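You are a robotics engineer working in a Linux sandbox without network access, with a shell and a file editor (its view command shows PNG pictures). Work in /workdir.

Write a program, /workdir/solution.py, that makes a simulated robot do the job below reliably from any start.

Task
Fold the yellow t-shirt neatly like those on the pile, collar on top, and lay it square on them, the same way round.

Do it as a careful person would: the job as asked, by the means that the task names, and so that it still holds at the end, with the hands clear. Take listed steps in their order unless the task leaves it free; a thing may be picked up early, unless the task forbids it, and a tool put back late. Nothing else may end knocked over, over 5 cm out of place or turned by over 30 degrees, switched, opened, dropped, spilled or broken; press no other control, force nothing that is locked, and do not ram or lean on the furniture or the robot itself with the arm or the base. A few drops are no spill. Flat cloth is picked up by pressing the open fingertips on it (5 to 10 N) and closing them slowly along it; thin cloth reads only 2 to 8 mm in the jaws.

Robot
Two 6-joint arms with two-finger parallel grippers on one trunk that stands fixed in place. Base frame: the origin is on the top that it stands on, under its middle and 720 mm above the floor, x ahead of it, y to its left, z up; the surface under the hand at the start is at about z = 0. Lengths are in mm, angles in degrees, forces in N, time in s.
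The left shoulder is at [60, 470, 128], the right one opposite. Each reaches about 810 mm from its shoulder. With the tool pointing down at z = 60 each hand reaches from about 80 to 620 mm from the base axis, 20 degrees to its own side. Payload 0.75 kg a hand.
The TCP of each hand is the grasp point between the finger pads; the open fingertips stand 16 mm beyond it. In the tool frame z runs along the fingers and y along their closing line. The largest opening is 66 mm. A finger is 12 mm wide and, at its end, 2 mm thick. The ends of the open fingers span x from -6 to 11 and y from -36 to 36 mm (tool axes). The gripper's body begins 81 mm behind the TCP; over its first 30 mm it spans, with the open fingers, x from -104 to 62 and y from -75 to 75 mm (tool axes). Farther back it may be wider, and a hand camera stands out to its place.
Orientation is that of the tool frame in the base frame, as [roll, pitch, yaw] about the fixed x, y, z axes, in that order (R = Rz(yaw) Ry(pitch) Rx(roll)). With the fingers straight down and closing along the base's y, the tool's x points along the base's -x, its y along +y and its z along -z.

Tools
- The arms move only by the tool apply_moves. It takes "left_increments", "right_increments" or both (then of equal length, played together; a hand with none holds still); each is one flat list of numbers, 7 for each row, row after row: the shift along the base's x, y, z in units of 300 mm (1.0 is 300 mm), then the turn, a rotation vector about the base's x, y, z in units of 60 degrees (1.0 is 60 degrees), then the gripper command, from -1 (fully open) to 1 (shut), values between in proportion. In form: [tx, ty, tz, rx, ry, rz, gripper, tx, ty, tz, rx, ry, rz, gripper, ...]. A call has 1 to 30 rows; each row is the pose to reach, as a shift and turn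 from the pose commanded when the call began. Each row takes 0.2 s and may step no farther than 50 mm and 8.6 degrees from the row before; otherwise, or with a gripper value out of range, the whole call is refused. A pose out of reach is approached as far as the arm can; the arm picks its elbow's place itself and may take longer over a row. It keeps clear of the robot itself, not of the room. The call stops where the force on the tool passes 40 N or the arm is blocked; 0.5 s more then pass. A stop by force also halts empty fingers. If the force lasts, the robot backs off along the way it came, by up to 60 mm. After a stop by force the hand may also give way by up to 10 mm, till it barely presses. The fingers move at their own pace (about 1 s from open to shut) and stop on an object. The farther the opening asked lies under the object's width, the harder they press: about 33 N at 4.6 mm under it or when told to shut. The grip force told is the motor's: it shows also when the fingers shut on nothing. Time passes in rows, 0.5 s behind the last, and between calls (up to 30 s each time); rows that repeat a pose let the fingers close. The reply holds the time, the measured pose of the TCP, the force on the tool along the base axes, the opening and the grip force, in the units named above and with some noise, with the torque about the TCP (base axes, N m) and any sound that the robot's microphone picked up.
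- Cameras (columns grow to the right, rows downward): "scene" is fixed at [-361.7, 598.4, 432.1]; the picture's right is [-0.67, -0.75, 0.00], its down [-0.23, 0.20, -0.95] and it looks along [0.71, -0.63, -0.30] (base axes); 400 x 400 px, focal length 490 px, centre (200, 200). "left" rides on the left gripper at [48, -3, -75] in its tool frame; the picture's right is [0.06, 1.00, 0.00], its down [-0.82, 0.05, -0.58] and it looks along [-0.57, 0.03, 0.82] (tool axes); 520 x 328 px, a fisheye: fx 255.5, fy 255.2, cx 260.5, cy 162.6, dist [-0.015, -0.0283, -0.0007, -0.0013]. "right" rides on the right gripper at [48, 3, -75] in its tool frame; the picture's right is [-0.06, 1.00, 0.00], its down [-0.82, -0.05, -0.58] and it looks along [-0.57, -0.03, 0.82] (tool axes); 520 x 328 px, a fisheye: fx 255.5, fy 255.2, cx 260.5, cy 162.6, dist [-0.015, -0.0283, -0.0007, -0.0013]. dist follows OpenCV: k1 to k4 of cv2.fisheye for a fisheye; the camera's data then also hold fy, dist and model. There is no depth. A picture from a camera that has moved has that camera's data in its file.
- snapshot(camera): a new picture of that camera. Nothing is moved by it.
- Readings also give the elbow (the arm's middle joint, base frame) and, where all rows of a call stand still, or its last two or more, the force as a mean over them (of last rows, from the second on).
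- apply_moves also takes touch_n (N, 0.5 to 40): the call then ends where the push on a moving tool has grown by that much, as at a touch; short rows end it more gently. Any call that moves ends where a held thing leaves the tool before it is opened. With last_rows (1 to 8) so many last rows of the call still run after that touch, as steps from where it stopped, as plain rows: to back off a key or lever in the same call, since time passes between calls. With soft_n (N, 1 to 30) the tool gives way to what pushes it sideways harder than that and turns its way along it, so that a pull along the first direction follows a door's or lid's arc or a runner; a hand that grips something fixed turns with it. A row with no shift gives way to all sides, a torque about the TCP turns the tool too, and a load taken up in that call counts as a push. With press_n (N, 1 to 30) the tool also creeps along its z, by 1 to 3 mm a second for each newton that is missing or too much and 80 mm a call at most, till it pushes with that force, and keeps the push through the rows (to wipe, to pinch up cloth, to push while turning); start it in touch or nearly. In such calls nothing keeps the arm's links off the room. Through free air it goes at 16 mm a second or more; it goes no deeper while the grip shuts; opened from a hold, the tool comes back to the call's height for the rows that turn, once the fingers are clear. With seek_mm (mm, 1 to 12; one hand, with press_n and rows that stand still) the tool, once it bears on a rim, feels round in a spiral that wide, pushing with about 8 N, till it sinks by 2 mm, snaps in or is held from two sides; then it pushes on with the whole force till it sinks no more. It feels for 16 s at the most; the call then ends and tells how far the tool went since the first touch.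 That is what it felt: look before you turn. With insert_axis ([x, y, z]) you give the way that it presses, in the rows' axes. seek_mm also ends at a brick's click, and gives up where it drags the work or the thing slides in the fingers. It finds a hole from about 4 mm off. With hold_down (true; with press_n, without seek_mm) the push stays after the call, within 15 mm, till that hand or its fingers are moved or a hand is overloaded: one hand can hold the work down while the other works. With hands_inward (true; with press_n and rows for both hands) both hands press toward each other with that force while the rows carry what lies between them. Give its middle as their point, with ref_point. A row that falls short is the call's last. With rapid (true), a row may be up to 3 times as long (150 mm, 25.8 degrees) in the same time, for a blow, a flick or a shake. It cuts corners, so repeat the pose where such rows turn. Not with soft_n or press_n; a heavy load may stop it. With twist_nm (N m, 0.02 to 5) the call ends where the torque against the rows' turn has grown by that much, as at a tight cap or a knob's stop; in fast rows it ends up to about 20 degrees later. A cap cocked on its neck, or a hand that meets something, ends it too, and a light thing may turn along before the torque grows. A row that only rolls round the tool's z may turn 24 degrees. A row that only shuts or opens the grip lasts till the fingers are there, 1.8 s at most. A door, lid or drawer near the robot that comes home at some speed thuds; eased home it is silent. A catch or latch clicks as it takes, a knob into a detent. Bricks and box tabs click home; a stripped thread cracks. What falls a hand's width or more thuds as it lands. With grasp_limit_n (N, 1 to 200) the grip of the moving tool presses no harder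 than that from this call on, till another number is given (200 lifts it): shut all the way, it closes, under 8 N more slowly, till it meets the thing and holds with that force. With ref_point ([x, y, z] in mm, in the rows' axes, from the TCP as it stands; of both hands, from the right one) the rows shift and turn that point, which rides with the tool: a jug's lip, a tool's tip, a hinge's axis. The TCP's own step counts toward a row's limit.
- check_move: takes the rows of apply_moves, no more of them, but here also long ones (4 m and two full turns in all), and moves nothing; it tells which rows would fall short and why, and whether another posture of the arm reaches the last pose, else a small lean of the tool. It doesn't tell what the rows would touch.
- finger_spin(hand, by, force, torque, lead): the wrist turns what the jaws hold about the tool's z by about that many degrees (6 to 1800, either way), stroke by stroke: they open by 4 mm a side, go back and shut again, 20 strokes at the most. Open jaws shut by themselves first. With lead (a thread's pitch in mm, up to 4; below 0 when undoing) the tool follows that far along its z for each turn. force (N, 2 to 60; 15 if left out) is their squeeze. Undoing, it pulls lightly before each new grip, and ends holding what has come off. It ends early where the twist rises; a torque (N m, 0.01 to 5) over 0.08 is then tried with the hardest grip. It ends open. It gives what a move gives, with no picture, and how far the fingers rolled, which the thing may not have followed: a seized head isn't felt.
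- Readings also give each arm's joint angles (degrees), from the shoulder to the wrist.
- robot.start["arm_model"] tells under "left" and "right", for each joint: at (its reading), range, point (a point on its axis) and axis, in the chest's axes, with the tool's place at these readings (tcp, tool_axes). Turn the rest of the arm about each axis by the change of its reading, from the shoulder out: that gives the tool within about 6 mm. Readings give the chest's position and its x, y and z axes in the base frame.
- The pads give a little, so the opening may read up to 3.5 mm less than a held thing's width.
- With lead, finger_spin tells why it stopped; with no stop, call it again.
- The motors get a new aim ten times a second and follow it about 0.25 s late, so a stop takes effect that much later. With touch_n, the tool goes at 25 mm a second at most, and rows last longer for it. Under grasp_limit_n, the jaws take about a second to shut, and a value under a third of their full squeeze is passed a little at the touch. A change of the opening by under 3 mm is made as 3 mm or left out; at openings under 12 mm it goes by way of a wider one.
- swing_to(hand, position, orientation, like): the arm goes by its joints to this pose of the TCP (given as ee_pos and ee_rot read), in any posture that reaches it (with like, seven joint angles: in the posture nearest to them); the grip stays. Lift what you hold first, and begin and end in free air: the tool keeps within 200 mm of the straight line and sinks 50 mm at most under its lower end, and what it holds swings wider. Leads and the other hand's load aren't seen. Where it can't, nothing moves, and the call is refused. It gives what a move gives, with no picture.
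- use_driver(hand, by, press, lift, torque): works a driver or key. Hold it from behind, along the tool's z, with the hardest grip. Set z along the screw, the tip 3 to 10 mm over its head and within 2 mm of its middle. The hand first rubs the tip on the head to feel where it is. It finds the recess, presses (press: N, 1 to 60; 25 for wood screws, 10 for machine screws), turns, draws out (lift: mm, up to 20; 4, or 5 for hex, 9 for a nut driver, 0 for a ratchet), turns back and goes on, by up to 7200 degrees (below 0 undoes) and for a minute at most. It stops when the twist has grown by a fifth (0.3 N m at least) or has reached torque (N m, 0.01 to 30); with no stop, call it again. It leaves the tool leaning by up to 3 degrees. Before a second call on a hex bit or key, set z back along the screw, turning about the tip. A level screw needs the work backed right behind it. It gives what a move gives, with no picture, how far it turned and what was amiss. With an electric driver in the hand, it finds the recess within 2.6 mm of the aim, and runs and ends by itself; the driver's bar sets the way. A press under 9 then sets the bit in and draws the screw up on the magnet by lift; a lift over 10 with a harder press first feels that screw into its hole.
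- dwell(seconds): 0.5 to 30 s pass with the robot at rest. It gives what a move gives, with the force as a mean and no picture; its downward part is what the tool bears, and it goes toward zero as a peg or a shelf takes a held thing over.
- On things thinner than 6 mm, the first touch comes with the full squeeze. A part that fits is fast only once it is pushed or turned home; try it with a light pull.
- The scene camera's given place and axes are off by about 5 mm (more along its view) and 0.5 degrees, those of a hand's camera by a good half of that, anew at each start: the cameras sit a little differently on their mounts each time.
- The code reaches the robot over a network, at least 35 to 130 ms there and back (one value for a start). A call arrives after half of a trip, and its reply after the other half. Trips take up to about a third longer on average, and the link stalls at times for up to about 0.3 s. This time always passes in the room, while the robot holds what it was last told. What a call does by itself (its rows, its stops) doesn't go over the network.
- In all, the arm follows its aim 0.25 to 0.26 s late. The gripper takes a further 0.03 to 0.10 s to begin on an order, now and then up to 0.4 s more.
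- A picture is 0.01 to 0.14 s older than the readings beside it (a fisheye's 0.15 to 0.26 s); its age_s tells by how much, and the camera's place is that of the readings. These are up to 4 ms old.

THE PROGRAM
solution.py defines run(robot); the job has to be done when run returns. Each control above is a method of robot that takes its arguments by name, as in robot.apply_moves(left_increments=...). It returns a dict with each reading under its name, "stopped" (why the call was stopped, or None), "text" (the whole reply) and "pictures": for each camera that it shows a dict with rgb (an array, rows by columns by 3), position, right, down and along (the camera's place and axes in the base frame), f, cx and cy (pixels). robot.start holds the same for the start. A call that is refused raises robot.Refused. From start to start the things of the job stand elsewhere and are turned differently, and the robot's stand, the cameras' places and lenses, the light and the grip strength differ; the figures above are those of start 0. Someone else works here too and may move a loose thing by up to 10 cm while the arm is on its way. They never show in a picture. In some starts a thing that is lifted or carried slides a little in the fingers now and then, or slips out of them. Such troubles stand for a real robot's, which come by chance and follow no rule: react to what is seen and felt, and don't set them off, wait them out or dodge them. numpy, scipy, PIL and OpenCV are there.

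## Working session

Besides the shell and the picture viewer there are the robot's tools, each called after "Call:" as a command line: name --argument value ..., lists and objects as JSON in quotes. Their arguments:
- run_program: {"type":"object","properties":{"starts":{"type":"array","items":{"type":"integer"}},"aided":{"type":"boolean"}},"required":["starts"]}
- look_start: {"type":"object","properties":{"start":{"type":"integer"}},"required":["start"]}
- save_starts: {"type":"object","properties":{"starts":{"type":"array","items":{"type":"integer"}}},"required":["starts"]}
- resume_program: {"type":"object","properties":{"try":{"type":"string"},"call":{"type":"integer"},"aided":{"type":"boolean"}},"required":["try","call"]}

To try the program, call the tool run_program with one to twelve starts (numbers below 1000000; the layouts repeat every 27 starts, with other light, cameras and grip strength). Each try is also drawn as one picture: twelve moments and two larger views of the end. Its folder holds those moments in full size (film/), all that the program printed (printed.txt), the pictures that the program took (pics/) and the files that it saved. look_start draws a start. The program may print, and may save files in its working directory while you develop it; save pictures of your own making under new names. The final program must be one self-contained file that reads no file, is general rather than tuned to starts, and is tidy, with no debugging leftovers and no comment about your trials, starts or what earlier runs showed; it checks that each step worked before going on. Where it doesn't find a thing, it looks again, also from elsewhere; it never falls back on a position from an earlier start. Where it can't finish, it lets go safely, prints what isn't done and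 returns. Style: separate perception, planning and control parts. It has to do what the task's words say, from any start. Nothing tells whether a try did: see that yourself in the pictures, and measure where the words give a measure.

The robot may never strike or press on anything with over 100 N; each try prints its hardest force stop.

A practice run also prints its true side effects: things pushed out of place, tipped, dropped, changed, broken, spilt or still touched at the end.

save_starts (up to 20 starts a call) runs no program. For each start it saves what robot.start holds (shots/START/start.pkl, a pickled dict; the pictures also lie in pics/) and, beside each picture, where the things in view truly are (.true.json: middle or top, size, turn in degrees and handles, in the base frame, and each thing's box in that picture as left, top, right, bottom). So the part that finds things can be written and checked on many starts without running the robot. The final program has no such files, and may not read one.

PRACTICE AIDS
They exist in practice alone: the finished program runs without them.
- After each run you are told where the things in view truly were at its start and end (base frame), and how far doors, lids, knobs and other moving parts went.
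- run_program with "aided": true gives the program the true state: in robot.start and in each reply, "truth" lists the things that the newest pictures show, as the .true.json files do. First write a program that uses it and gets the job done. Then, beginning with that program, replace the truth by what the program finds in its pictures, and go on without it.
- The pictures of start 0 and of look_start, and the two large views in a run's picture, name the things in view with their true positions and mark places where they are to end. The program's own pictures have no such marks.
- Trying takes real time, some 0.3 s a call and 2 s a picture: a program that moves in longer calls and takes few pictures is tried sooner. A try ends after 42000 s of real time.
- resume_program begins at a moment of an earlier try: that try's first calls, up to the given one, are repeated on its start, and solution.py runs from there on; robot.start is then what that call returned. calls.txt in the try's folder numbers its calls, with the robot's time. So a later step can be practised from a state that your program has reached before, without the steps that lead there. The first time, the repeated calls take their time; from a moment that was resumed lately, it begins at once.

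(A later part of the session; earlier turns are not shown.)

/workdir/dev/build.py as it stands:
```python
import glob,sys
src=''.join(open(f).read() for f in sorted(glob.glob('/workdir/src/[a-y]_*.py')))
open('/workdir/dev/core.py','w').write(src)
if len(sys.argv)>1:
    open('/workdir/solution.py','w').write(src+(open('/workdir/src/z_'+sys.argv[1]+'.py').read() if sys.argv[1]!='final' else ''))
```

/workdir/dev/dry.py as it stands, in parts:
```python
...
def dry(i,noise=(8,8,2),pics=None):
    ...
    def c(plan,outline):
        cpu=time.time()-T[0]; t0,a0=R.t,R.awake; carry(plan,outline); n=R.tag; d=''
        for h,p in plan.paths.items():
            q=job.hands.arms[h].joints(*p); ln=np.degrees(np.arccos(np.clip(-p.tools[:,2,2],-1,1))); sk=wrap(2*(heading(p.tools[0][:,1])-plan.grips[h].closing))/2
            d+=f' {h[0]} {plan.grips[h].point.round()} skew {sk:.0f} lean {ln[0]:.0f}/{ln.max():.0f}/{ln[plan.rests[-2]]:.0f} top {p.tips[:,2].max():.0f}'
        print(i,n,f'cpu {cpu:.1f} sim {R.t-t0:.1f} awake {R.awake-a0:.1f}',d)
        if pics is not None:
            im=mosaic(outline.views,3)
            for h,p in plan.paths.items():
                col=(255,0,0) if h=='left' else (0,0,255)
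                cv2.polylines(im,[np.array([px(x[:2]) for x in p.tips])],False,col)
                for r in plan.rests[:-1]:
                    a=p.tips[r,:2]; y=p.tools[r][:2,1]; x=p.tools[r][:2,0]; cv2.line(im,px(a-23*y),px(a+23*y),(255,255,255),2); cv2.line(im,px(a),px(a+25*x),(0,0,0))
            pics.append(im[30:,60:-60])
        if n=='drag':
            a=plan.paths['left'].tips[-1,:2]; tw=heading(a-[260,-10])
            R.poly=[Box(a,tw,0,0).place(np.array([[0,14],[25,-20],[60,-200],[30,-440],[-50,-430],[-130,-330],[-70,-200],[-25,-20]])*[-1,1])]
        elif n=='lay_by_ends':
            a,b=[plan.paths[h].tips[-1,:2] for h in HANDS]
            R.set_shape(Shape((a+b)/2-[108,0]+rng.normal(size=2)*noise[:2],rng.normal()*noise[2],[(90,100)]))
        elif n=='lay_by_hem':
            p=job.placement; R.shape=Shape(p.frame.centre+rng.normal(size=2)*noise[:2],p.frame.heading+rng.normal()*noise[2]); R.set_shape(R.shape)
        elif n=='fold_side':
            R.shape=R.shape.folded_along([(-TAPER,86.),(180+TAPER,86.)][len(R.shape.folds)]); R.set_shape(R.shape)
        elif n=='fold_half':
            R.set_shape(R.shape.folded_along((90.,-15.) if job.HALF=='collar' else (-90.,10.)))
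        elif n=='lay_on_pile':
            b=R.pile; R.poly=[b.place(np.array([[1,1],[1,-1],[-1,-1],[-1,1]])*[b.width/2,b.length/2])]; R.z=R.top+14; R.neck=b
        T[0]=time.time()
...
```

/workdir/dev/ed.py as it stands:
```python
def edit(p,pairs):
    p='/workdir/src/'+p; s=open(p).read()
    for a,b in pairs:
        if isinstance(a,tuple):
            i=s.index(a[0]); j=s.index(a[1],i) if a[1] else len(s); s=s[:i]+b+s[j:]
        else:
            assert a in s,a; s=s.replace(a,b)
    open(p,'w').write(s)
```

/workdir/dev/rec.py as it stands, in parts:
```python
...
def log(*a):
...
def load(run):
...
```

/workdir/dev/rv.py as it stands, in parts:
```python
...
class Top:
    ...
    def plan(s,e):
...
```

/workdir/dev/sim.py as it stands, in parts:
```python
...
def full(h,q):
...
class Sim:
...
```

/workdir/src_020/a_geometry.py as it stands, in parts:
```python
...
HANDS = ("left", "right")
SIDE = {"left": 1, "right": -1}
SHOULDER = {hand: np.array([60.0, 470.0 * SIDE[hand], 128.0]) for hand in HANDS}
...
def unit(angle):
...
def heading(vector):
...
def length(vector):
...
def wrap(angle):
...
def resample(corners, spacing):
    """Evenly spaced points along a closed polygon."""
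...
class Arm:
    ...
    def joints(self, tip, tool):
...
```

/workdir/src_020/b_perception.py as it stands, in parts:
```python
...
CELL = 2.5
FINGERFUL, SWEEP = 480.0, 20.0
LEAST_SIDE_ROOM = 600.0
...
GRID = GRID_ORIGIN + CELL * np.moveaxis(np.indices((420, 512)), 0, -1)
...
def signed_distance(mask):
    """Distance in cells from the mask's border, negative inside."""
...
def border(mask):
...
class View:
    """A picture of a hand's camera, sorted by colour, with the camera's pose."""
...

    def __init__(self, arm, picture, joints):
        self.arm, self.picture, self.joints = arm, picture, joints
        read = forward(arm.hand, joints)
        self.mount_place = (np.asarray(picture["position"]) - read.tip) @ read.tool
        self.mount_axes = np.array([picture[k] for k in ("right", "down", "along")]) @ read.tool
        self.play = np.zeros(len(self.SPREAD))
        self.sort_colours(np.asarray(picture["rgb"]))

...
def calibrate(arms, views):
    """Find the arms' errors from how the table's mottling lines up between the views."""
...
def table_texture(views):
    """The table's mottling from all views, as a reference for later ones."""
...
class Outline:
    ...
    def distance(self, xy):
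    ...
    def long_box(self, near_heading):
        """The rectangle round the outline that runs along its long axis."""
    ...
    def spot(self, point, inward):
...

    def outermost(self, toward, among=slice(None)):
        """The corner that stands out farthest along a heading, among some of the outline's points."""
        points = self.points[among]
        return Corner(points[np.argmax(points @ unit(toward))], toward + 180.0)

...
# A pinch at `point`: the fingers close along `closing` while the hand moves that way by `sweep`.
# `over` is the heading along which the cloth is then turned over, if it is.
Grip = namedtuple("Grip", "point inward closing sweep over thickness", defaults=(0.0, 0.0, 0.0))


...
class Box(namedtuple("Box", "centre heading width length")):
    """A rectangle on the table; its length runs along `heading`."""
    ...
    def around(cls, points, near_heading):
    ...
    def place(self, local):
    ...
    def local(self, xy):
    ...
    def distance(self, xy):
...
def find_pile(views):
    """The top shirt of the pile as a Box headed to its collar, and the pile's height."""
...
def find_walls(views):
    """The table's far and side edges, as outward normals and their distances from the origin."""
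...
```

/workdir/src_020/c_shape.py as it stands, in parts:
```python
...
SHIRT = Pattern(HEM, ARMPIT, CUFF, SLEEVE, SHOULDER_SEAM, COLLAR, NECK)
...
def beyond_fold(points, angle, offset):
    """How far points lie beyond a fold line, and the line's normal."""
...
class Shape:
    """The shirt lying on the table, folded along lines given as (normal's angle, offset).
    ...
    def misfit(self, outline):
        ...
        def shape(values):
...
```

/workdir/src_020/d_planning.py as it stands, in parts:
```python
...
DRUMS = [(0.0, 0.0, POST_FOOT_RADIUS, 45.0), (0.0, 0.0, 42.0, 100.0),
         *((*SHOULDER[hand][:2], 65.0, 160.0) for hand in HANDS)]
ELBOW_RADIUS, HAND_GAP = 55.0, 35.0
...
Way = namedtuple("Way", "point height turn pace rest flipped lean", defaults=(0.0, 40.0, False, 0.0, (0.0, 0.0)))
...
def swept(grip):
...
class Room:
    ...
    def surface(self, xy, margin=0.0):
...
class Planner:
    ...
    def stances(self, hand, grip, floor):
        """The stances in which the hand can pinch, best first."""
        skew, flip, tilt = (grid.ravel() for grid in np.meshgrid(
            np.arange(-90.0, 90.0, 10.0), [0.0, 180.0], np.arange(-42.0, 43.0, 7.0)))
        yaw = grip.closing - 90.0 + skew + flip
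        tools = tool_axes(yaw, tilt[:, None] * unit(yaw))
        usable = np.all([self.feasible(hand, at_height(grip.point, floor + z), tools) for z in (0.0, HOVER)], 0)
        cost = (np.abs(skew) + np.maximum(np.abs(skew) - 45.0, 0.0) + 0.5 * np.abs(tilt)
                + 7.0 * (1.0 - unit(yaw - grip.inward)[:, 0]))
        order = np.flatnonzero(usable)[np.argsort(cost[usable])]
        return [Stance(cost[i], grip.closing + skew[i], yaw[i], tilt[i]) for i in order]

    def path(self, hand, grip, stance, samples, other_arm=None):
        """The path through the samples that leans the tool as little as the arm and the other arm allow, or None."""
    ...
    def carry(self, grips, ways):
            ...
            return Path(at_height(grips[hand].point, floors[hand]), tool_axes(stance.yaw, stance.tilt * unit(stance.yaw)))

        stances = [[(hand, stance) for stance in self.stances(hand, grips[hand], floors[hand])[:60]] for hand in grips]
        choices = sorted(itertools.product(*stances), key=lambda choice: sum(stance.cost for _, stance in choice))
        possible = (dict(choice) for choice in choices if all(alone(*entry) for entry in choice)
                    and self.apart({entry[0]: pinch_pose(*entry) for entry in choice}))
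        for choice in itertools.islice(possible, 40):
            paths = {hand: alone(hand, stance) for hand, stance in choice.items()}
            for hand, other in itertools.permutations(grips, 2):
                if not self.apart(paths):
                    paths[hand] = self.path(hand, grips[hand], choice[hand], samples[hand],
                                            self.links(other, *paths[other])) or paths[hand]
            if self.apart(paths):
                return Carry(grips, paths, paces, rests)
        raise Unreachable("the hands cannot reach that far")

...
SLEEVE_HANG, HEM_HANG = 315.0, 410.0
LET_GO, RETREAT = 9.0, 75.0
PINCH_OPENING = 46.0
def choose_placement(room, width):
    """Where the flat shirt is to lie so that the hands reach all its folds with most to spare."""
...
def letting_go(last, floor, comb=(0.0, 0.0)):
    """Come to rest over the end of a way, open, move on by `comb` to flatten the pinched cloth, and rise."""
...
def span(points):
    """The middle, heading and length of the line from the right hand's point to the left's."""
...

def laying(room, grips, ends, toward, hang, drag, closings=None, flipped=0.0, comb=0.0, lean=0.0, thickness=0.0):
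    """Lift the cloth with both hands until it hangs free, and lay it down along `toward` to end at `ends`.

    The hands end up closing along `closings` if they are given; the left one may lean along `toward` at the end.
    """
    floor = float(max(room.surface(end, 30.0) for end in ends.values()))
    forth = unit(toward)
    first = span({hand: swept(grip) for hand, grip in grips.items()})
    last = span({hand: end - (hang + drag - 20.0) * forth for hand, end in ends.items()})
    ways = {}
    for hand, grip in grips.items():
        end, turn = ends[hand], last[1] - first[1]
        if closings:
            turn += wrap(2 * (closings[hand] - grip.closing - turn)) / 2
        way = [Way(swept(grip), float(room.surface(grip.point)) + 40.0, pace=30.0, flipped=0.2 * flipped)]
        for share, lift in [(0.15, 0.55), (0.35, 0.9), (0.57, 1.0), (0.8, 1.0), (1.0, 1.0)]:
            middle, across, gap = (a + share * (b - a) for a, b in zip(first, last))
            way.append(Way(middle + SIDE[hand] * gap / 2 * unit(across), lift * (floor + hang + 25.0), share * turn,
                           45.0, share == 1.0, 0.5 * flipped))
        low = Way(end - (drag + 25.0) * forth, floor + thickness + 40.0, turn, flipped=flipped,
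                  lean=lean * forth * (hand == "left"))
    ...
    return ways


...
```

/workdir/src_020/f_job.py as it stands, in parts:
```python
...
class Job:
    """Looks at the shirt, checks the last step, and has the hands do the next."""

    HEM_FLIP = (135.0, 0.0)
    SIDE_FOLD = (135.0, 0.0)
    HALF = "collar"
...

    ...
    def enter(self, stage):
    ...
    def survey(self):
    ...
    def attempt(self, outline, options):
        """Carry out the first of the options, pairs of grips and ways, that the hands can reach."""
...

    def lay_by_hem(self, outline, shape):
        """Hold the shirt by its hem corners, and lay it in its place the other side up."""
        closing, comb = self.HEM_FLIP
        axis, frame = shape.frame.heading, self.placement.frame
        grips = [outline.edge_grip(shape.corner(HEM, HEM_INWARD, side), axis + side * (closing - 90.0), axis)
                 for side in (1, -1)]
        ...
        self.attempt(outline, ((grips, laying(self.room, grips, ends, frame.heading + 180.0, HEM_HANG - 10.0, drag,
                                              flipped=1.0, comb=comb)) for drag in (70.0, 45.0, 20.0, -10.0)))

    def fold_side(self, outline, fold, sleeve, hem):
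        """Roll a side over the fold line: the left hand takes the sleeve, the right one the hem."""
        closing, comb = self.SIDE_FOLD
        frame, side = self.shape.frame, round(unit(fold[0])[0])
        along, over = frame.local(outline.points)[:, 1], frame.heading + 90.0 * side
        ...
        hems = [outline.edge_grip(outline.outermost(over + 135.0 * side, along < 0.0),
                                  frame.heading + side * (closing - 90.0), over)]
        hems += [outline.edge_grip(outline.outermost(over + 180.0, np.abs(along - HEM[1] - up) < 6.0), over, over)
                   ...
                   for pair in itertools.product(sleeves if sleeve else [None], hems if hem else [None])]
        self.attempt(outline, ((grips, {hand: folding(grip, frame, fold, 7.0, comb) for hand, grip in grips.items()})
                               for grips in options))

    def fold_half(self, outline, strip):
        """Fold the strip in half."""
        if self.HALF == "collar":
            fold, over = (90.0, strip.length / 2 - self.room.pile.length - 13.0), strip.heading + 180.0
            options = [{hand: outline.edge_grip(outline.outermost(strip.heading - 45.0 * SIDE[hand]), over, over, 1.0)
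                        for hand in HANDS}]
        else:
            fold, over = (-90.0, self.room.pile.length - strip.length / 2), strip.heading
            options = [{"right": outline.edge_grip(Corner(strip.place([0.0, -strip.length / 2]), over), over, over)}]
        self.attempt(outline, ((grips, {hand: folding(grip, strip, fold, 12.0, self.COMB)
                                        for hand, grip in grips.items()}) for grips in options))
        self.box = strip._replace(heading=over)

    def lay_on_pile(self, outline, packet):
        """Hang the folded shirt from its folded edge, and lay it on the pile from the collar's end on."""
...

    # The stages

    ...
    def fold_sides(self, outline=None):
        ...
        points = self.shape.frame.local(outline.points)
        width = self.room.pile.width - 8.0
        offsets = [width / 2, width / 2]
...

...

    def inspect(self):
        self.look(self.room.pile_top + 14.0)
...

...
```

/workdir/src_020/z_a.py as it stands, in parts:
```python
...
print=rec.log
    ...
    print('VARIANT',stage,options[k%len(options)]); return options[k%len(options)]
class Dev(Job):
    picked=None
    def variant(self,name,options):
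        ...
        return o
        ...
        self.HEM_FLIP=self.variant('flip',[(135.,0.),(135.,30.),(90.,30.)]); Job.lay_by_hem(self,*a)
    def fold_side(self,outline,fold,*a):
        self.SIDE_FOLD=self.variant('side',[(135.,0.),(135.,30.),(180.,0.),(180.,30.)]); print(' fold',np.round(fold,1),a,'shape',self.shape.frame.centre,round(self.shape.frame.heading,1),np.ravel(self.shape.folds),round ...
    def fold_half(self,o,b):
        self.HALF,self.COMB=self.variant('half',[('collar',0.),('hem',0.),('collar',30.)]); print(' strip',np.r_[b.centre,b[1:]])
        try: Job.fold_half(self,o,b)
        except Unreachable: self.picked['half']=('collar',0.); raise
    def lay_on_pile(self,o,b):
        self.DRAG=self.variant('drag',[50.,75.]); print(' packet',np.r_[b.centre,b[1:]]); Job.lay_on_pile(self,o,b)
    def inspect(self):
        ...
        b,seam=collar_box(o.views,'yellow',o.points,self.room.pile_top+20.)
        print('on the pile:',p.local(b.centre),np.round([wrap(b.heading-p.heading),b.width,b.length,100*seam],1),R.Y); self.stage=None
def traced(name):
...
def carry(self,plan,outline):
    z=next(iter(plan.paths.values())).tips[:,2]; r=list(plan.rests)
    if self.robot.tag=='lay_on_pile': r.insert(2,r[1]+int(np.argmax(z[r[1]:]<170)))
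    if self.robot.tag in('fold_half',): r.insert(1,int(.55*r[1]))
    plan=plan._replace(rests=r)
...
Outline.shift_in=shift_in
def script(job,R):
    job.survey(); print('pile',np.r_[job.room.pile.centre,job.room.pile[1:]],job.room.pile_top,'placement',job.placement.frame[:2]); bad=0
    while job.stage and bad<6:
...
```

```bash
cd /workdir/dev && cat > /tmp/e1.py <<'E'
from ed import edit
edit('d_planning.py',[
("*((*SHOULDER[hand][:2], 65.0, 160.0) for hand in HANDS)]","*((*SHOULDER[hand][:2], 95.0, 160.0) for hand in HANDS)]"),
(("def laying(",None),'''def hanging(room, grips, tops, height, closings=None, flipped=0.0):
    """Lift the cloth with both hands until it hangs free, and bring them over `tops`.

    The hands end up closing along `closings` if they are given.
    """
    first, last = span({hand: swept(grip) for hand, grip in grips.items()}), span(tops)
    ways = {}
    for hand, grip in grips.items():
        turn = last[1] - first[1]
        if closings:
            turn += wrap(2 * (closings[hand] - grip.closing - turn)) / 2
        ways[hand] = [Way(swept(grip), float(room.surface(grip.point)) + 40.0, pace=30.0, flipped=0.2 * flipped)]
        for share, lift, pace in [(0.1, 0.55, 45.0), (0.3, 0.95, 45.0), (0.57, 1.0, 45.0), (0.85, 1.0, 45.0),
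                                  (1.0, 1.0, 30.0)]:
            middle, across, gap = (a + share * (b - a) for a, b in zip(first, last))
            ways[hand].append(Way(middle + SIDE[hand] * gap / 2 * unit(across), lift * height, share * turn,
                                  pace, share == 1.0, 0.5 * flipped))
    return ways


def laying(room, grips, ends, toward, hang, drag, closings=None, flipped=0.0):
    """Let the shirt hang from both hands, and draw it out on the table along `toward` to end at `ends`."""
    forth = unit(toward)
    ways = hanging(room, grips, {hand: end - (hang + drag - 20.0) * forth for hand, end in ends.items()},
                   hang + 25.0, closings, flipped)
    for hand, way in ways.items():
        low = Way(ends[hand] - (drag + 25.0) * forth, 40.0, way[-1].turn, flipped=flipped)
        way += [way[-1]._replace(point=way[-1].point + 40.0 * forth, height=hang - 25.0, rest=False),
                low, *letting_go(low._replace(point=ends[hand]), 0.0)]
    return ways


def lowering(last, forth, hang, floor):
    """Lay hanging cloth down along `forth`, up to the waypoint `last`, without pulling it over what it lands on."""
    return [last._replace(point=last.point - (1.0 - ahead) * hang * forth, height=floor + rise * hang, pace=30.0,
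                          flipped=last.flipped * (1.0 + ahead) / 2, lean=np.multiply(last.lean, ahead))
            for ahead, rise in [(0.0, 1.0), (0.3, 0.78), (0.6, 0.52), (0.85, 0.28)]]


def stacking(room, grips, packet, comb, lean):
    """Let the folded shirt hang from its collar's end, and lay it on the pile from its folded edge on."""
    forth = unit(room.pile.heading)
    spots = {hand: packet.local(swept(grip)) for hand, grip in grips.items()}
    hang = np.mean([spot[1] for spot in spots.values()]) + packet.length / 2
    ends = {hand: room.pile.place(spot) for hand, spot in spots.items()}
    ways = hanging(room, grips, {hand: end - hang * forth for hand, end in ends.items()}, room.pile_top + hang + 35.0)
    for hand, way in ways.items():
        last = Way(ends[hand], 0.0, way[-1].turn, lean=-lean * forth)
        way += [*lowering(last, forth, hang + 5.0, room.pile_top), *letting_go(last, room.pile_top + 10.0, comb * forth)]
    return ways


def halving(grip, strip, comb, lean):
    """Lift the strip by a shoulder, which draws its hem within easy reach, and lay the shoulder on the hem."""
    forth, start = -unit(strip.heading), swept(grip)
    to_hem = strip.local(start)[1] + strip.length / 2
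    last = Way(start + (to_hem - HEM_DRAWN - 15.0) * forth, 0.0, flipped=1.0, lean=-lean * forth)
    return [Way(start - 10.0 * forth, 40.0, pace=30.0, flipped=0.2),
            Way(start - 10.0 * forth, HALVING_HEIGHT, pace=35.0, rest=True, flipped=0.5),
            *lowering(last, forth, to_hem / 2 - 12.0, 10.0), *letting_go(last, 12.0, comb * forth)]


def folding(grip, frame, fold):
    """A low arc that rolls the cloth over until its folded edge lies on the fold line."""
    beyond, normal = beyond_fold(frame.local(grip.point), *fold)
    start, end = swept(grip), grip.point + (2 * beyond - 4.0) * (frame.place(-normal) - frame.centre)
    top = min(37.0 + 0.28 * length(end - start), 90.0)
    arc = [(0.06, 0.55, 0.2), (0.25, 0.9, 0.45), (0.5, 1.0, 0.7), (0.75, 0.85, 0.9), (0.93, 0.6, 1.0)]
    return [*(Way(start + share * (end - start), rise * top, pace=32.0, flipped=flipped)
              for share, rise, flipped in arc), *letting_go(Way(end, 0.0, flipped=1.0), 7.0)]
'''),
("LET_GO, RETREAT = 9.0, 75.0","HALVING_HEIGHT, HEM_DRAWN = 220.0, 150.0\nLET_GO, RETREAT = 9.0, 75.0"),
])
edit('b_perception.py',[
("    def outermost(self",'''    def end_grip(self, box, side, depth, thickness):
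        """A pinch that sweeps up the edge at the head end of a box, near its corner on one side."""
        across = side * (box.width / 2 - CORNER_INSET)
        line = box.place(np.c_[np.full(300, across), np.arange(300.0)])
        edge, inward = line[self.distance(line) < 0.0].reshape(-1, 2)[-1], box.heading + 180.0
        return Grip(edge + depth * unit(inward), inward - 60.0 * side, inward, SWEEP, inward, thickness)

    def outermost(self'''),
("FINGERFUL, SWEEP = 480.0, 20.0","FINGERFUL, SWEEP, CORNER_INSET = 480.0, 20.0, 20.0"),
])
edit('f_job.py',[
(("    HEM_FLIP = (","    def __init__"),"    HALF = (10.0, 50.0, 0.0)\n    STACK = (12.0, 0.0, 0.0)\n\n"),
("        closing, comb = self.HEM_FLIP\n",""),
("axis + side * (closing - 90.0), axis)","axis + side * 45.0, axis)"),
("flipped=1.0, comb=comb))","flipped=1.0))"),
("        closing, comb = self.SIDE_FOLD\n",""),
("frame.heading + side * (closing - 90.0), over)]","frame.heading + side * 45.0, over)]"),
("folding(grip, frame, fold, 7.0, comb)","folding(grip, frame, fold)"),
(("    def fold_half(","    # The stages"),'''    def fold_half(self, outline, strip):
        """Take the strip by its shoulders and lay them on its hem."""
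        depth, comb, lean = self.HALF
        grips = {hand: outline.end_grip(strip, SIDE[hand], depth, 2.0) for hand in HANDS}
        self.attempt(outline, [(grips, {hand: halving(grip, strip, comb, lean) for hand, grip in grips.items()})])
        self.box = strip._replace(heading=strip.heading - 180.0)

    def lay_on_pile(self, outline, packet):
        """Take the folded shirt by its shoulders, with the hem under them, and lay it on the pile."""
        depth, comb, lean = self.STACK
        grips = {hand: outline.end_grip(packet, -SIDE[hand], depth, 4.0) for hand in HANDS}
        self.attempt(outline, [(grips, stacking(self.room, grips, packet, comb, lean))])

'''),
("width = self.room.pile.width - 8.0","width = self.room.pile.width - 4.0"),
])
edit('z_a.py',[
(("    def lay_by_hem(","    def inspect"),'''    def fold_side(self,outline,fold,*a):
        print(' fold',np.round(fold,1),[int(x) for x in a],'shape',self.shape.frame.centre,round(self.shape.frame.heading,1),np.ravel(self.shape.folds),round(self.shape.misfit(outline),1)); Job.fold_side(self,outline,fold,*a)
    def fold_half(self,o,b):
        self.HALF=self.variant('half',HALVES); print(' strip',np.r_[b.centre,b[1:]]); Job.fold_half(self,o,b)
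    def lay_on_pile(self,o,b):
        self.STACK=self.variant('stack',STACKS); print(' packet',np.r_[b.centre,b[1:]]); Job.lay_on_pile(self,o,b)
'''),
("class Dev(Job):","HALVES=[(10.,50.,0.),(10.,0.,0.),(3.,50.,0.),(10.,35.,25.)]\nSTACKS=[(12.,0.,0.),(20.,0.,0.),(12.,25.,0.)]\nclass Dev(Job):"),
("""r.insert(2,r[1]+int(np.argmax(z[r[1]:]<170)))
    if self.robot.tag in('fold_half',): r.insert(1,int(.55*r[1]))""","""r.insert(2,r[1]+int(np.argmax(z[r[1]:]<150)))"""),
("[round(100*seam" if 0 else "R.Y); self.stage=None","); self.stage=None"),
("""    job.survey(); print(""","""    if R.start['time_s']>0: resume(job,R)
    else: job.survey()
    print("""),
("def script(",'''def resume(job,R):
    import glob
    for run in sorted(glob.glob('/workdir/runs/0[2-9]*_start*'),reverse=True):
        if not os.path.exists(run+'/log.txt') or open(run+'/log.txt').readline().startswith('resumed'): continue
        if not any(abs(float(l.split()[1])-R.start['time_s'])<.06 for l in open(run+'/calls.txt')): continue
        L=rec.load(run); at=[i for i,e in enumerate(L) if e['kind']=='call' and e['reply'].get('time_s')==R.start['time_s'] and np.allclose(e['reply'].get('left_joint angles',0),R.start['left_joint angles'],atol=.3)]
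        if at: break
    else: raise RuntimeError('no source run')
    print('resumed',run,L[at[0]]['n']); H=job.hands; V=[]
    for e in L:
        if e['kind']=='call' and len(V)<20:
            if e['name']!='snapshot': H.reading=e['reply']
            else: c=e['args']['camera']; V.append(View(H.arms[c],e['reply']['pictures'][c],H.joints(c))); H.fingers[c]=H.fingers.get(c,True)&~V[-1].open
    H.reading=R.start; calibrate(H.arms,V); job.reference=table_texture(V); job.room.walls=find_walls(V); job.room.pile,job.room.pile_top=find_pile(V); job.placement=choose_placement(job.room,job.room.pile.width)
    k=[e for e in L[:at[0]+2] if e['kind']=='look'][-1]; tag=[e for e in L[at[0]:] if e['kind']=='plan'][0]['tag']
    job.shape=Shape(*k['shape'][0][:2],k['shape'][1]); job.box=job.shape.frame._replace(heading=job.shape.frame.heading-180.)
    job.enter({'fold_half':job.halve,'lay_on_pile':job.stack,'fold_side':job.fold_sides if job.shape.folds else job.spread}.get(tag,job.spread))
def script('''),
])
E
python3 /tmp/e1.py 2>&1 || (cp /tmp/e1.py . && python3 e1.py; rm e1.py); sed -i "s/R.set_shape(R.shape.folded_along((90.,-15.) if job.HALF=='collar' else (-90.,10.)))/f=R.shape.frame; R.set_shape(Shape(f.place([0,150]),f.heading,R.shape.folds+[(90.,-10.)]))/" dry.py; sed -n 1,12p ../src/z_a.py >/dev/null; python3 build.py a; ls /tmp/cal_*; timeout 560 python3 dry.py 0 5 21 14 2>&1 | grep -v "fold \[" | cut -c1-170
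```

```text
Traceback (most recent call last):
  File "/tmp/e1.py", line 1, in <module>
    from ed import edit
ModuleNotFoundError: No module named 'ed'
/tmp/cal_0.pkl
/tmp/cal_10.pkl
/tmp/cal_14.pkl
/tmp/cal_15.pkl
/tmp/cal_17.pkl
/tmp/cal_2.pkl
/tmp/cal_21.pkl
/tmp/cal_22.pkl
/tmp/cal_3.pkl
/tmp/cal_4.pkl
/tmp/cal_5.pkl
/tmp/cal_6.pkl
pile [ 156.9 -214.6   28.3  177.7  215.3] 41.0 placement (array([376.,  84.]), np.float64(117.5))
0 drag cpu 12.3 sim 15.9 awake 12.2  l [ 84. 219.] skew 0 lean 0/65/0 top 520
0 lay_by_ends cpu 2.9 sim 16.4 awake 11.0  l [560. 348.] skew 0 lean 0/0/0 top 340 r [329.  -4.] skew 0 lean 0/20/15 top 340
0 lay_by_hem cpu 2.8 sim 19.6 awake 14.2  l [277. 240.] skew 0 lean 0/40/35 top 425 r [284. -52.] skew 0 lean 0/90/0 top 425
0 fold_side cpu 1.2 sim 13.8 awake 8.0  l [530. 276.] skew -0 lean 0/0/0 top 90 r [601. -29.] skew 0 lean 42/42/16 top 82
0 fold_side cpu 1.2 sim 16.4 awake 7.8  l [130.  61.] skew 0 lean 0/0/0 top 90 r [ 344. -168.] skew 0 lean 0/0/0 top 82
VARIANT half (10.0, 35.0, 25.0)
 strip [378.3  77.6 118.3 185.  422. ]
0 fold_half cpu 1.8 sim 16.4 awake 10.8  l [351. 281.] skew 0 lean 0/47/42 top 220 r [224. 212.] skew 20 lean 42/47/31 top 220
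VARIANT stack (12.0, 0.0, 0.0)
 packet [362.3 107.  -61.8 183.1 217.5]
0 lay_on_pile cpu 4.5 sim 22.2 awake 13.4  l [467.  62.] skew -20 lean 0/60/45 top 254 r [341.  -5.] skew 0 lean 42/42/0 top 254
on the pile: [0.7 0.5] [  0.1 180.6 217.8  11.5]
0 total sim 311 awake 77
pile [  55.9 -175.9  -11.9  177.8  217.8] 44.0 placement (array([360.,  60.]), np.float64(110.0))
5 drag cpu 22.0 sim 16.1 awake 12.4  l [ 22. 318.] skew 0 lean 7/65/0 top 520
5 lay_by_ends cpu 1.2 sim 18.4 awake 10.8  l [508. 387.] skew 0 lean 0/10/10 top 340 r [323.   6.] skew 0 lean 0/15/10 top 340
5 lay_by_hem cpu 4.1 sim 21.6 awake 13.8  l [237. 211.] skew 0 lean 0/45/40 top 425 r [234. -80.] skew -0 lean 0/85/0 top 425
5 fold_side cpu 1.1 sim 13.8 awake 8.0  l [542. 242.] skew 0 lean 0/0/0 top 90 r [571. -70.] skew 0 lean 35/35/13 top 82
5 fold_side cpu 1.1 sim 16.2 awake 7.8  l [115.  84.] skew 0 lean 0/0/0 top 90 r [ 297. -171.] skew 0 lean 0/0/0 top 82
VARIANT half (10.0, 50.0, 0.0)
 strip [364.4  66.6 110.2 184.2 421.8]
5 fold_half cpu 1.3 sim 27.2 awake 10.8  l [366. 272.] skew 0 lean 0/25/5 top 220 r [230. 222.] skew 30 lean 42/51/37 top 220
VARIANT stack (20.0, 0.0, 0.0)
 packet [353.   98.4 -70.3 183.2 218.3]
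SETBACK the hands cannot reach the shirt as it lies
 packet [353.   98.4 -70.3 183.2 218.3]
SETBACK the hands cannot reach the shirt as it lies
 packet [353.   98.4 -70.3 183.2 218.3]
SETBACK the hands cannot reach the shirt as it lies
 packet [353.   98.4 -70.3 183.2 218.3]
SETBACK the hands cannot reach the shirt as it lies
 packet [353.1  98.  -69.8 184.4 218.2]
SETBACK the hands cannot reach the shirt as it lies
 packet [353.   98.4 -70.3 183.2 218.3]
SETBACK the hands cannot reach the shirt as it lies
5 total sim 299 awake 64
pile [  57.2 -251.4   -6.2  181.   220.6] 38.0 placement (array([360.,  60.]), np.float64(110.0))
21 drag cpu 11.3 sim 17.3 awake 11.8  l [147. 217.] skew 0 lean 0/65/0 top 520
21 lay_by_ends cpu 1.2 sim 18.4 awake 10.8  l [509. 387.] skew 0 lean 0/10/10 top 340 r [323.   6.] skew 0 lean 0/15/10 top 340
21 lay_by_hem cpu 4.3 sim 21.6 awake 13.8  l [260. 241.] skew 0 lean 0/45/40 top 425 r [242. -51.] skew -0 lean 0/85/0 top 425
21 fold_side cpu 1.1 sim 13.6 awake 8.0  l [558. 225.] skew 0 lean 21/21/0 top 90 r [576. -86.] skew 0 lean 35/35/14 top 82
21 fold_side cpu 1.1 sim 13.4 awake 7.8  l [127.  82.] skew 0 lean 0/0/0 top 90 r [ 299. -179.] skew 0 lean 0/0/0 top 82
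VARIANT half (10.0, 0.0, 0.0)
 strip [374.5  57.6 108.4 184.1 422. ]
21 fold_half cpu 1.3 sim 26.8 awake 10.4  l [382. 262.] skew 0 lean 0/20/5 top 220 r [246. 216.] skew 30 lean 42/51/37 top 220
VARIANT stack (12.0, 25.0, 0.0)
 packet [363.5  89.4 -71.5 183.2 216.8]
21 lay_on_pile cpu 3.7 sim 18.6 awake 13.8  l [460.  27.] skew -20 lean 7/56/50 top 250 r [323. -17.] skew 0 lean 28/30/13 top 250
on the pile: [-0.2  0.3] [  0.4 183.3 224.4  12.2]
21 total sim 296 awake 76
pile [  -3.3 -177.3   -8.5  179.3  220. ] 44.0 placement (array([304.,  12.]), np.float64(92.5))
14 drag cpu 17.7 sim 16.3 awake 12.4  l [ 35. 301.] skew 0 lean 0/65/0 top 520
14 lay_by_ends cpu 1.3 sim 18.2 awake 10.8  l [451. 418.] skew -0 lean 0/10/10 top 340 r [321.  14.] skew 0 lean 0/15/10 top 340
14 lay_by_hem cpu 1.2 sim 22.4 awake 14.6  l [203. 229.] skew 0 lean 0/50/45 top 425 r [186. -63.] skew -0 lean 0/95/0 top 425
14 fold_side cpu 1.1 sim 13.2 awake 8.0  l [498. 129.] skew 10 lean 21/21/0 top 90 r [ 445. -179.] skew 0 lean 0/0/0 top 82
14 fold_side cpu 2.7 sim 13.2 awake 7.8  l [46. 89.] skew -0 lean 14/14/0 top 90 r [ 152. -205.] skew 0 lean 0/0/0 top 82
VARIANT half (3.0, 50.0, 0.0)
 strip [280.5   6.8  95.  184.2 421.4]
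   !! t=240.7 clearance 19 margin -4
14 fold_half cpu 1.6 sim 18.6 awake 10.8  l [335. 210.] skew 0 lean 0/50/40 top 220 r [191. 198.] skew 30 lean 42/42/30 top 220
VARIANT stack (12.0, 0.0, 0.0)
 packet [278.1  39.6 -85.1 184.3 218.5]
SETBACK the hands cannot reach the shirt as it lies
 packet [278.1  39.6 -85.1 184.3 218.5]
SETBACK the hands cannot reach the shirt as it lies
 packet [278.1  39.6 -85.1 184.3 218.5]
SETBACK the hands cannot reach the shirt as it lies
 packet [278.1  39.6 -85.1 184.3 218.5]
SETBACK the hands cannot reach the shirt as it lies
 packet [278.1  39.6 -85.1 184.3 218.5]
SETBACK the hands cannot reach the shirt as it lies
 packet [278.1  39.6 -85.1 184.3 218.5]
SETBACK the hands cannot reach the shirt as it lies
14 total sim 301 awake 64
```

```bash
cd /workdir/dev && cat > e1.py <<'E'
from ed import edit
edit('d_planning.py',[
("def hanging(room, grips, tops, height, closings=None, flipped=0.0):","def hanging(room, grips, tops, height, closings=None, flipped=0.0, lean=np.zeros(2)):"),
("    The hands end up closing along `closings` if they are given.\n","    The hands end up closing along `closings` if they are given; the left one ends up tipped by `lean`.\n"),
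("pace, share == 1.0, 0.5 * flipped))","pace, share == 1.0, 0.5 * flipped, share * lean * (hand == \"left\")))"),
(("def lowering(","def folding("),'''def lowering(first, last, forth, hang, floor):
    """Lay cloth that hangs at one waypoint down along `forth` up to another, without pulling it over its bed."""
    return [Way(last.point - (1.0 - ahead) * hang * forth, floor + rise * hang, last.turn, 30.0, False,
                first.flipped + ahead * (last.flipped - first.flipped),
                first.lean + ahead * np.subtract(last.lean, first.lean))
            for ahead, rise in [(0.0, 1.0), (0.3, 0.78), (0.6, 0.52), (0.85, 0.28)]]


def stacking(room, grips, packet, dodge, comb, lean):
    """Let the folded shirt hang from its collar's end, and lay it on the pile from its folded edge on.

    The left hand tips by `dodge` to get round the robot's post.
    """
    forth = unit(room.pile.heading)
    spots = {hand: packet.local(swept(grip)) for hand, grip in grips.items()}
    hang = np.mean([spot[1] for spot in spots.values()]) + packet.length / 2
    ends = {hand: room.pile.place(spot) for hand, spot in spots.items()}
    ways = hanging(room, grips, {hand: end - hang * forth for hand, end in ends.items()},
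                   room.pile_top + hang + 35.0, lean=-dodge * forth)
    for hand, way in ways.items():
        last = Way(ends[hand], 0.0, way[-1].turn, lean=-lean * forth + 0.3 * way[-1].lean)
        way += [*lowering(way[-1], last, forth, hang + 5.0, room.pile_top),
                *letting_go(last, room.pile_top + 10.0, comb * forth)]
    return ways


def halving(grip, strip, comb, lean):
    """Lift the strip by a shoulder, which draws its hem within easy reach, and lay the shoulder on the hem."""
    forth, start = -unit(strip.heading), swept(grip)
    to_hem = strip.local(start)[1] + strip.length / 2
    top = Way(start - 10.0 * forth, HALVING_HEIGHT, pace=35.0, rest=True, flipped=0.5)
    last = Way(start + (to_hem - HEM_DRAWN - 15.0) * forth, 0.0, flipped=1.0, lean=-lean * forth)
    return [Way(top.point, 40.0, pace=30.0, flipped=0.2), top,
            *lowering(top, last, forth, to_hem / 2 - 12.0, 10.0), *letting_go(last, 12.0, comb * forth)]


'''),
])
edit('f_job.py',[("[(grips, stacking(self.room, grips, packet, comb, lean))])","((grips, stacking(self.room, grips, packet, dodge, comb, lean))\n                               for dodge in (0.0, 20.0, 40.0, 60.0)))")])
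E
python3 e1.py; python3 build.py a; cat > /tmp/t7.py <<'E'
import sys; sys.path.insert(0,'/workdir/dev')
from sim import *
class O(Outline):
    def __init__(s,mask): s.mask=mask; s.field=CELL*signed_distance(mask); s.points=resample(border(mask),4.)
def show(hands,plan):
    d=''
    for h,p in plan.paths.items():
        ln=np.degrees(np.arccos(np.clip(-p.tools[:,2,2],-1,1))); sk=wrap(2*(heading(p.tools[0][:,1])-plan.grips[h].closing))/2
        d+=f' {h[0]} {plan.grips[h].point.round()} skew {sk:.0f} lean {ln[0]:.0f}/{ln[plan.rests[1]]:.0f}/{ln[plan.rests[-2]]:.0f}'
    return d
for i in map(int,sys.argv[1:]):
    R=Sim(i); job=Job(R); job.room.pile,job.room.pile_top,job.room.walls=R.pile,R.top,R.walls; f=choose_placement(job.room,180.).frame
    job.hands.carry=lambda plan,o:print('   ',show(job.hands,plan),f'{time.time()-t:.0f}s')
    print(i,np.r_[R.pile.centre,R.pile.heading],f.centre,f.heading)
    c=f.place([0,-10]); folds=[(-2.,87.),(182.,87.)]
    try:
        t=time.time(); o=O(Shape(c,f.heading-2,folds).distance(GRID,SHIRT)<0); job.fold_half(o,o.long_box(f.heading))
        t=time.time(); o=O(Shape(f.place([0,140]),f.heading-2,folds+[(90.,-10.)]).distance(GRID,SHIRT)<0); job.lay_on_pile(o,Box.around(o.points,job.box.heading))
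    except Unreachable: print('    unreachable')
E
(python3 /tmp/t7.py 0 2 3 4 5 6 > /tmp/o1 &  python3 /tmp/t7.py 10 14 15 17 21 22 > /tmp/o2; wait); cat /tmp/o1 /tmp/o2
```

```text
0 [ 156.9 -214.7   28.3] [376.  84.] 117.5
     l [365. 277.] skew 0 lean 7/9/40 r [233. 215.] skew 20 lean 42/50/38 0s
     l [467.  51.] skew -20 lean 0/58/45 r [335. -10.] skew 0 lean 42/10/0 4s
2 [ 172.  -217.4  -12.7] [384.  76.] 120.0
     l [365. 267.] skew 0 lean 7/14/40 r [236. 200.] skew 10 lean 42/45/38 0s
     l [476.  49.] skew 0 lean 14/40/40 r [347. -20.] skew 0 lean 35/0/0 2s
3 [ 145.8 -236.5   18.6] [376.  84.] 117.5
     l [365. 277.] skew 0 lean 7/9/40 r [233. 215.] skew 20 lean 42/50/38 0s
     l [467.  51.] skew -20 lean 0/60/45 r [335. -10.] skew 0 lean 42/15/0 3s
4 [ 141.2 -235.2    3. ] [376.  84.] 117.5
     l [365. 277.] skew 0 lean 7/9/40 r [233. 215.] skew 20 lean 42/50/38 0s
     l [467.  51.] skew -20 lean 0/50/45 r [335. -10.] skew 0 lean 42/8/0 3s
5 [  56.  -176.   -11.8] [360.  60.] 110.0
     l [375. 253.] skew 0 lean 0/15/40 r [236. 207.] skew 20 lean 42/44/20 1s
     l [445.  18.] skew 30 lean 35/37/43 r [306. -27.] skew 0 lean 14/0/0 4s
6 [ 136.8 -155.5   -1.5] [376.  84.] 117.5
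     l [365. 277.] skew 0 lean 7/9/40 r [233. 215.] skew 20 lean 42/50/38 0s
     l [467.  51.] skew -20 lean 0/35/35 r [335. -10.] skew 0 lean 21/5/0 3s
10 [  85.7 -204.9   16.8] [376.  84.] 117.5
     l [365. 277.] skew 0 lean 7/9/40 r [233. 215.] skew 20 lean 42/50/38 0s
     l [467.  51.] skew -20 lean 0/50/45 r [335. -10.] skew 0 lean 42/0/0 4s
14 [  -3.1 -177.6   -8.4] [304.  12.] 92.5
     l [375. 191.] skew 0 lean 0/0/13 r [230. 191.] skew 30 lean 42/43/30 1s
     l [373. -54.] skew 0 lean 21/66/41 r [227. -56.] skew 0 lean 42/0/0 6s
15 [ 178.1 -250.   -10.1] [384.  76.] 120.0
     l [365. 267.] skew 0 lean 7/14/40 r [236. 200.] skew 10 lean 42/45/38 0s
     l [476.  49.] skew 0 lean 14/45/40 r [347. -20.] skew 0 lean 35/5/0 2s
17 [  63.4 -222.2   -2.2] [376.  84.] 117.5
     l [365. 277.] skew 0 lean 7/9/40 r [233. 215.] skew 20 lean 42/50/38 0s
     l [467.  51.] skew -20 lean 0/38/45 r [335. -10.] skew 0 lean 42/10/0 3s
21 [  57.2 -251.4   -6.2] [360.  60.] 110.0
     l [375. 253.] skew 0 lean 0/15/40 r [236. 207.] skew 20 lean 42/44/20 1s
     l [445.  18.] skew -20 lean 7/45/50 r [306. -27.] skew 0 lean 42/0/15 3s
22 [  76.7 -261.9   -6.6] [376.  84.] 117.5
     l [365. 277.] skew 0 lean 7/9/40 r [233. 215.] skew 20 lean 42/50/38 0s
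     l [467.  51.] skew -10 lean 0/40/50 r [335. -10.] skew 0 lean 21/0/15 3s
```

```bash
cd /workdir/dev && cat > e1.py <<'E'
from ed import edit
edit('d_planning.py',[
("for hand, other in itertools.permutations(grips, 2):","for other, hand in itertools.permutations(grips, 2):"),
])
E
python3 e1.py; python3 build.py a; sed -i "s/skew {sk:.0f} lean/skew {sk:.0f} cam {heading(p.tools[0][:,0]):.0f} lean/" /tmp/t7.py; (python3 /tmp/t7.py 0 2 3 4 5 6 > /tmp/o1 &  python3 /tmp/t7.py 10 14 15 17 21 22 > /tmp/o2; wait); cat /tmp/o1 /tmp/o2
```

```text
0 [ 156.9 -214.7   28.3] [376.  84.] 117.5
     l [365. 277.] skew 0 cam 25 lean 7/2/3 r [233. 215.] skew 20 cam -135 lean 42/52/38 0s
     l [467.  51.] skew 0 cam 25 lean 0/55/18 r [335. -10.] skew 0 cam -155 lean 42/10/37 1s
2 [ 172.  -217.4  -12.7] [384.  76.] 120.0
     l [365. 267.] skew 0 cam 28 lean 7/2/5 r [236. 200.] skew 10 cam -142 lean 42/51/38 0s
     l [476.  49.] skew 0 cam -152 lean 14/33/25 r [347. -20.] skew 0 cam -152 lean 35/7/15 2s
3 [ 145.8 -236.5   18.6] [376.  84.] 117.5
     l [365. 277.] skew 0 cam 25 lean 7/2/3 r [233. 215.] skew 20 cam -135 lean 42/52/38 0s
     l [467.  51.] skew 0 cam 25 lean 0/60/20 r [335. -10.] skew 0 cam -155 lean 42/15/35 1s
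4 [ 141.2 -235.2    3. ] [376.  84.] 117.5
     l [365. 277.] skew 0 cam 25 lean 7/2/3 r [233. 215.] skew 20 cam -135 lean 42/52/38 0s
     l [467.  51.] skew 0 cam 25 lean 0/60/35 r [335. -10.] skew 0 cam -155 lean 42/15/25 1s
5 [  56.  -176.   -11.8] [360.  60.] 110.0
     l [375. 253.] skew 0 cam 18 lean 7/2/5 r [236. 207.] skew 20 cam -142 lean 42/51/37 0s
     l [445.  18.] skew 30 cam 48 lean 35/28/29 r [306. -27.] skew 0 cam -162 lean 14/27/15 4s
6 [ 136.8 -155.5   -1.5] [376.  84.] 117.5
     l [365. 277.] skew 0 cam 25 lean 7/2/3 r [233. 215.] skew 20 cam -135 lean 42/52/38 0s
     l [467.  51.] skew -10 cam 15 lean 0/25/15 r [335. -10.] skew -10 cam -165 lean 42/17/38 3s
10 [  85.7 -204.9   16.8] [376.  84.] 117.5
     l [365. 277.] skew 0 cam 25 lean 7/2/3 r [233. 215.] skew 20 cam -135 lean 42/52/38 0s
     l [467.  51.] skew 0 cam 25 lean 0/45/30 r [335. -10.] skew 0 cam -155 lean 42/0/30 1s
14 [  -3.1 -177.6   -8.4] [304.  12.] 92.5
     l [375. 191.] skew 0 cam -179 lean 0/0/10 r [230. 191.] skew 30 cam -149 lean 42/43/30 1s
     l [373. -54.] skew 0 cam -179 lean 21/66/22 r [227. -56.] skew 0 cam -179 lean 42/0/15 6s
15 [ 178.1 -250.   -10.1] [384.  76.] 120.0
     l [365. 267.] skew 0 cam 28 lean 7/2/5 r [236. 200.] skew 10 cam -142 lean 42/51/38 0s
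     l [476.  49.] skew 0 cam -152 lean 14/45/35 r [347. -20.] skew 0 cam -152 lean 35/5/10 2s
17 [  63.4 -222.2   -2.2] [376.  84.] 117.5
     l [365. 277.] skew 0 cam 25 lean 7/2/3 r [233. 215.] skew 20 cam -135 lean 42/52/38 0s
     l [467.  51.] skew -10 cam 15 lean 0/35/45 r [335. -10.] skew -10 cam -165 lean 42/10/15 4s
21 [  57.2 -251.4   -6.2] [360.  60.] 110.0
     l [375. 253.] skew 0 cam 18 lean 7/2/5 r [236. 207.] skew 20 cam -142 lean 42/51/37 0s
     l [445.  18.] skew -20 cam 178 lean 7/40/50 r [306. -27.] skew 0 cam -162 lean 21/0/15 3s
22 [  76.7 -261.9   -6.6] [376.  84.] 117.5
     l [365. 277.] skew 0 cam 25 lean 7/2/3 r [233. 215.] skew 20 cam -135 lean 42/52/38 0s
     l [467.  51.] skew -10 cam -165 lean 0/40/50 r [335. -10.] skew 0 cam -155 lean 21/0/15 3s
```

```bash
cd /workdir/dev && cat > e1.py <<'E'
from ed import edit
edit('d_planning.py',[
("7.0 * (1.0 - unit(yaw - grip.inward)[:, 0]))","7.0 * (1.0 - grip.facing * unit(yaw - grip.inward)[:, 0]))"),
])
edit('b_perception.py',[
("inward, SWEEP, inward, thickness)","inward, SWEEP, inward, thickness, -1.0)"),
("# `over` is the heading along which the cloth is then turned over, if it is.\n","# `over` is the heading along which the cloth is then turned over, if it is.\n# The camera is to face `inward`, or with a `facing` of -1 the other way.\n"),
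('"point inward closing sweep over thickness", defaults=(0.0, 0.0, 0.0)','"point inward closing sweep over thickness facing", defaults=(0.0, 0.0, 0.0, 1.0)'),
])
E
python3 e1.py; python3 build.py a; (python3 /tmp/t7.py 0 2 4 5 > /tmp/o1 &  python3 /tmp/t7.py 10 14 21 22 > /tmp/o2; wait); cat /tmp/o1 /tmp/o2; python3 - <<'E'
import sys; sys.path.insert(0,'/workdir/dev')
import rec
for s in (22,10,0,3,6,17):
    L=rec.load(f'/workdir/runs/020_start{s}'); i=[i for i,e in enumerate(L) if e['kind']=='plan' and e['tag']=='fold_half'][0]
    print(s,[(e['n'],e.get('name',e['kind']),e.get('reply',{}).get('time_s')) for e in L[i-12:i+1] if e.get('name')!='snapshot'],L[i-2]['name'])
E
```

```text
0 [ 156.9 -214.7   28.3] [376.  84.] 117.5
     l [365. 277.] skew 0 cam -155 lean 0/0/3 r [233. 215.] skew 20 cam 45 lean 42/50/18 0s
     l [467.  51.] skew 0 cam 25 lean 0/55/18 r [335. -10.] skew 0 cam -155 lean 42/10/37 2s
2 [ 172.  -217.4  -12.7] [384.  76.] 120.0
     l [365. 267.] skew 0 cam -152 lean 0/0/5 r [236. 200.] skew 10 cam 38 lean 42/45/20 0s
     l [476.  49.] skew 0 cam -152 lean 14/33/25 r [347. -20.] skew 0 cam -152 lean 35/7/15 2s
4 [ 141.2 -235.2    3. ] [376.  84.] 117.5
     l [365. 277.] skew 0 cam -155 lean 0/0/3 r [233. 215.] skew 20 cam 45 lean 42/50/18 0s
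     l [467.  51.] skew -20 cam -175 lean 0/50/25 r [335. -10.] skew 0 cam -155 lean 21/8/20 2s
5 [  56.  -176.   -11.8] [360.  60.] 110.0
     l [375. 253.] skew 0 cam -162 lean 0/0/5 r [236. 207.] skew 20 cam 38 lean 42/44/20 0s
     l [445.  18.] skew 0 cam -162 lean 14/44/13 r [306. -27.] skew -10 cam 8 lean 28/0/3 5s
10 [  85.7 -204.9   16.8] [376.  84.] 117.5
     l [365. 277.] skew 0 cam -155 lean 0/0/3 r [233. 215.] skew 20 cam 45 lean 42/50/18 0s
     l [467.  51.] skew -40 cam 165 lean 0/40/15 r [335. -10.] skew 0 cam -155 lean 21/0/25 3s
14 [  -3.1 -177.6   -8.4] [304.  12.] 92.5
     l [375. 191.] skew 0 cam -179 lean 0/0/10 r [230. 191.] skew 30 cam 31 lean 42/43/30 0s
     l [373. -54.] skew 0 cam -179 lean 21/66/21 r [227. -56.] skew 0 cam 1 lean 28/0/2 4s
21 [  57.2 -251.4   -6.2] [360.  60.] 110.0
     l [375. 253.] skew 0 cam -162 lean 0/0/5 r [236. 207.] skew 20 cam 38 lean 42/44/20 0s
     l [445.  18.] skew -20 cam 178 lean 7/40/50 r [306. -27.] skew 0 cam -162 lean 21/0/15 2s
22 [  76.7 -261.9   -6.6] [376.  84.] 117.5
     l [365. 277.] skew 0 cam -155 lean 0/0/3 r [233. 215.] skew 20 cam 45 lean 42/50/18 0s
     l [467.  51.] skew -10 cam -165 lean 0/40/50 r [335. -10.] skew 0 cam -155 lean 21/0/15 2s
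22 [(195, 'apply_moves', 248.0), (196, 'apply_moves', 249.8), (199, 'apply_moves', 252.4), (202, 'apply_moves', 255.2), (204, 'look', None), (204, 'plan', None)] snapshot
10 [(173, 'apply_moves', 225.8), (174, 'apply_moves', 227.6), (177, 'apply_moves', 230.3), (180, 'apply_moves', 233.3), (182, 'look', None), (182, 'plan', None)] snapshot
0 [(208, 'apply_moves', 268.1), (209, 'apply_moves', 269.8), (212, 'apply_moves', 272.6), (215, 'apply_moves', 275.5), (217, 'look', None), (217, 'plan', None)] snapshot
3 [(196, 'apply_moves', 258.6), (197, 'apply_moves', 261.5), (200, 'apply_moves', 264.3), (203, 'apply_moves', 267.3), (205, 'look', None), (205, 'plan', None)] snapshot
6 [(206, 'apply_moves', 245.2), (207, 'apply_moves', 248.2), (210, 'apply_moves', 250.7), (213, 'apply_moves', 253.4), (215, 'look', None), (215, 'plan', None)] snapshot
17 [(195, 'apply_moves', 256.1), (196, 'apply_moves', 259.2), (199, 'apply_moves', 262.0), (202, 'apply_moves', 264.9), (204, 'look', None), (204, 'plan', None)] snapshot
```

```bash
cd /workdir/dev && sed -i 's/inward, SWEEP, inward, thickness, -1.0)/inward, SWEEP, inward, thickness, 0.0)/' ../src/b_perception.py && python3 build.py a && python3 /tmp/t7.py 0 10 22 && cat > /tmp/t8.py <<'E'
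import sys; sys.path.insert(0,'/workdir/dev')
import rec,types,builtins
rec.log=builtins.print
ns={}; exec(open('/workdir/solution.py').read(),ns)
L=rec.load('/workdir/runs/020_start22'); st=[e for e in L if e['kind']=='call' and e['n']==202][0]['reply']
R=types.SimpleNamespace(start=st); job=ns['Dev'](R); ns['resume'](job,R); print(job.stage,job.room.pile,job.box)
E
python3 /tmp/t8.py; rm -f ../locks/*
```

```text
0 [ 156.9 -214.7   28.3] [376.  84.] 117.5
     l [365. 277.] skew 0 cam 25 lean 0/0/3 r [233. 215.] skew 20 cam 45 lean 42/50/35 0s
     l [467.  51.] skew 0 cam 25 lean 0/55/18 r [335. -10.] skew 0 cam -155 lean 42/10/37 2s
10 [  85.7 -204.9   16.8] [376.  84.] 117.5
     l [365. 277.] skew 0 cam 25 lean 0/0/3 r [233. 215.] skew 20 cam 45 lean 42/50/35 0s
     l [467.  51.] skew 0 cam 25 lean 0/45/30 r [335. -10.] skew 0 cam -155 lean 42/0/30 2s
22 [  76.7 -261.9   -6.6] [376.  84.] 117.5
     l [365. 277.] skew 0 cam 25 lean 0/0/3 r [233. 215.] skew 20 cam 45 lean 42/50/35 0s
     l [467.  51.] skew -10 cam -165 lean 0/40/50 r [335. -10.] skew 0 cam -155 lean 21/0/15 2s
resumed /workdir/runs/020_start22 202
<bound method Job.halve of <Dev object at 0x7fde279e30e0>> Box(centre=array([  73.4, -259. ]), heading=-6.800376892089844, width=np.float64(178.59553844579264), length=np.float64(218.49642963380532)) Box(centre=array([377.7,  82.2]), heading=np.float64(-66.02098545481715), width=0.0, length=0.0)
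```

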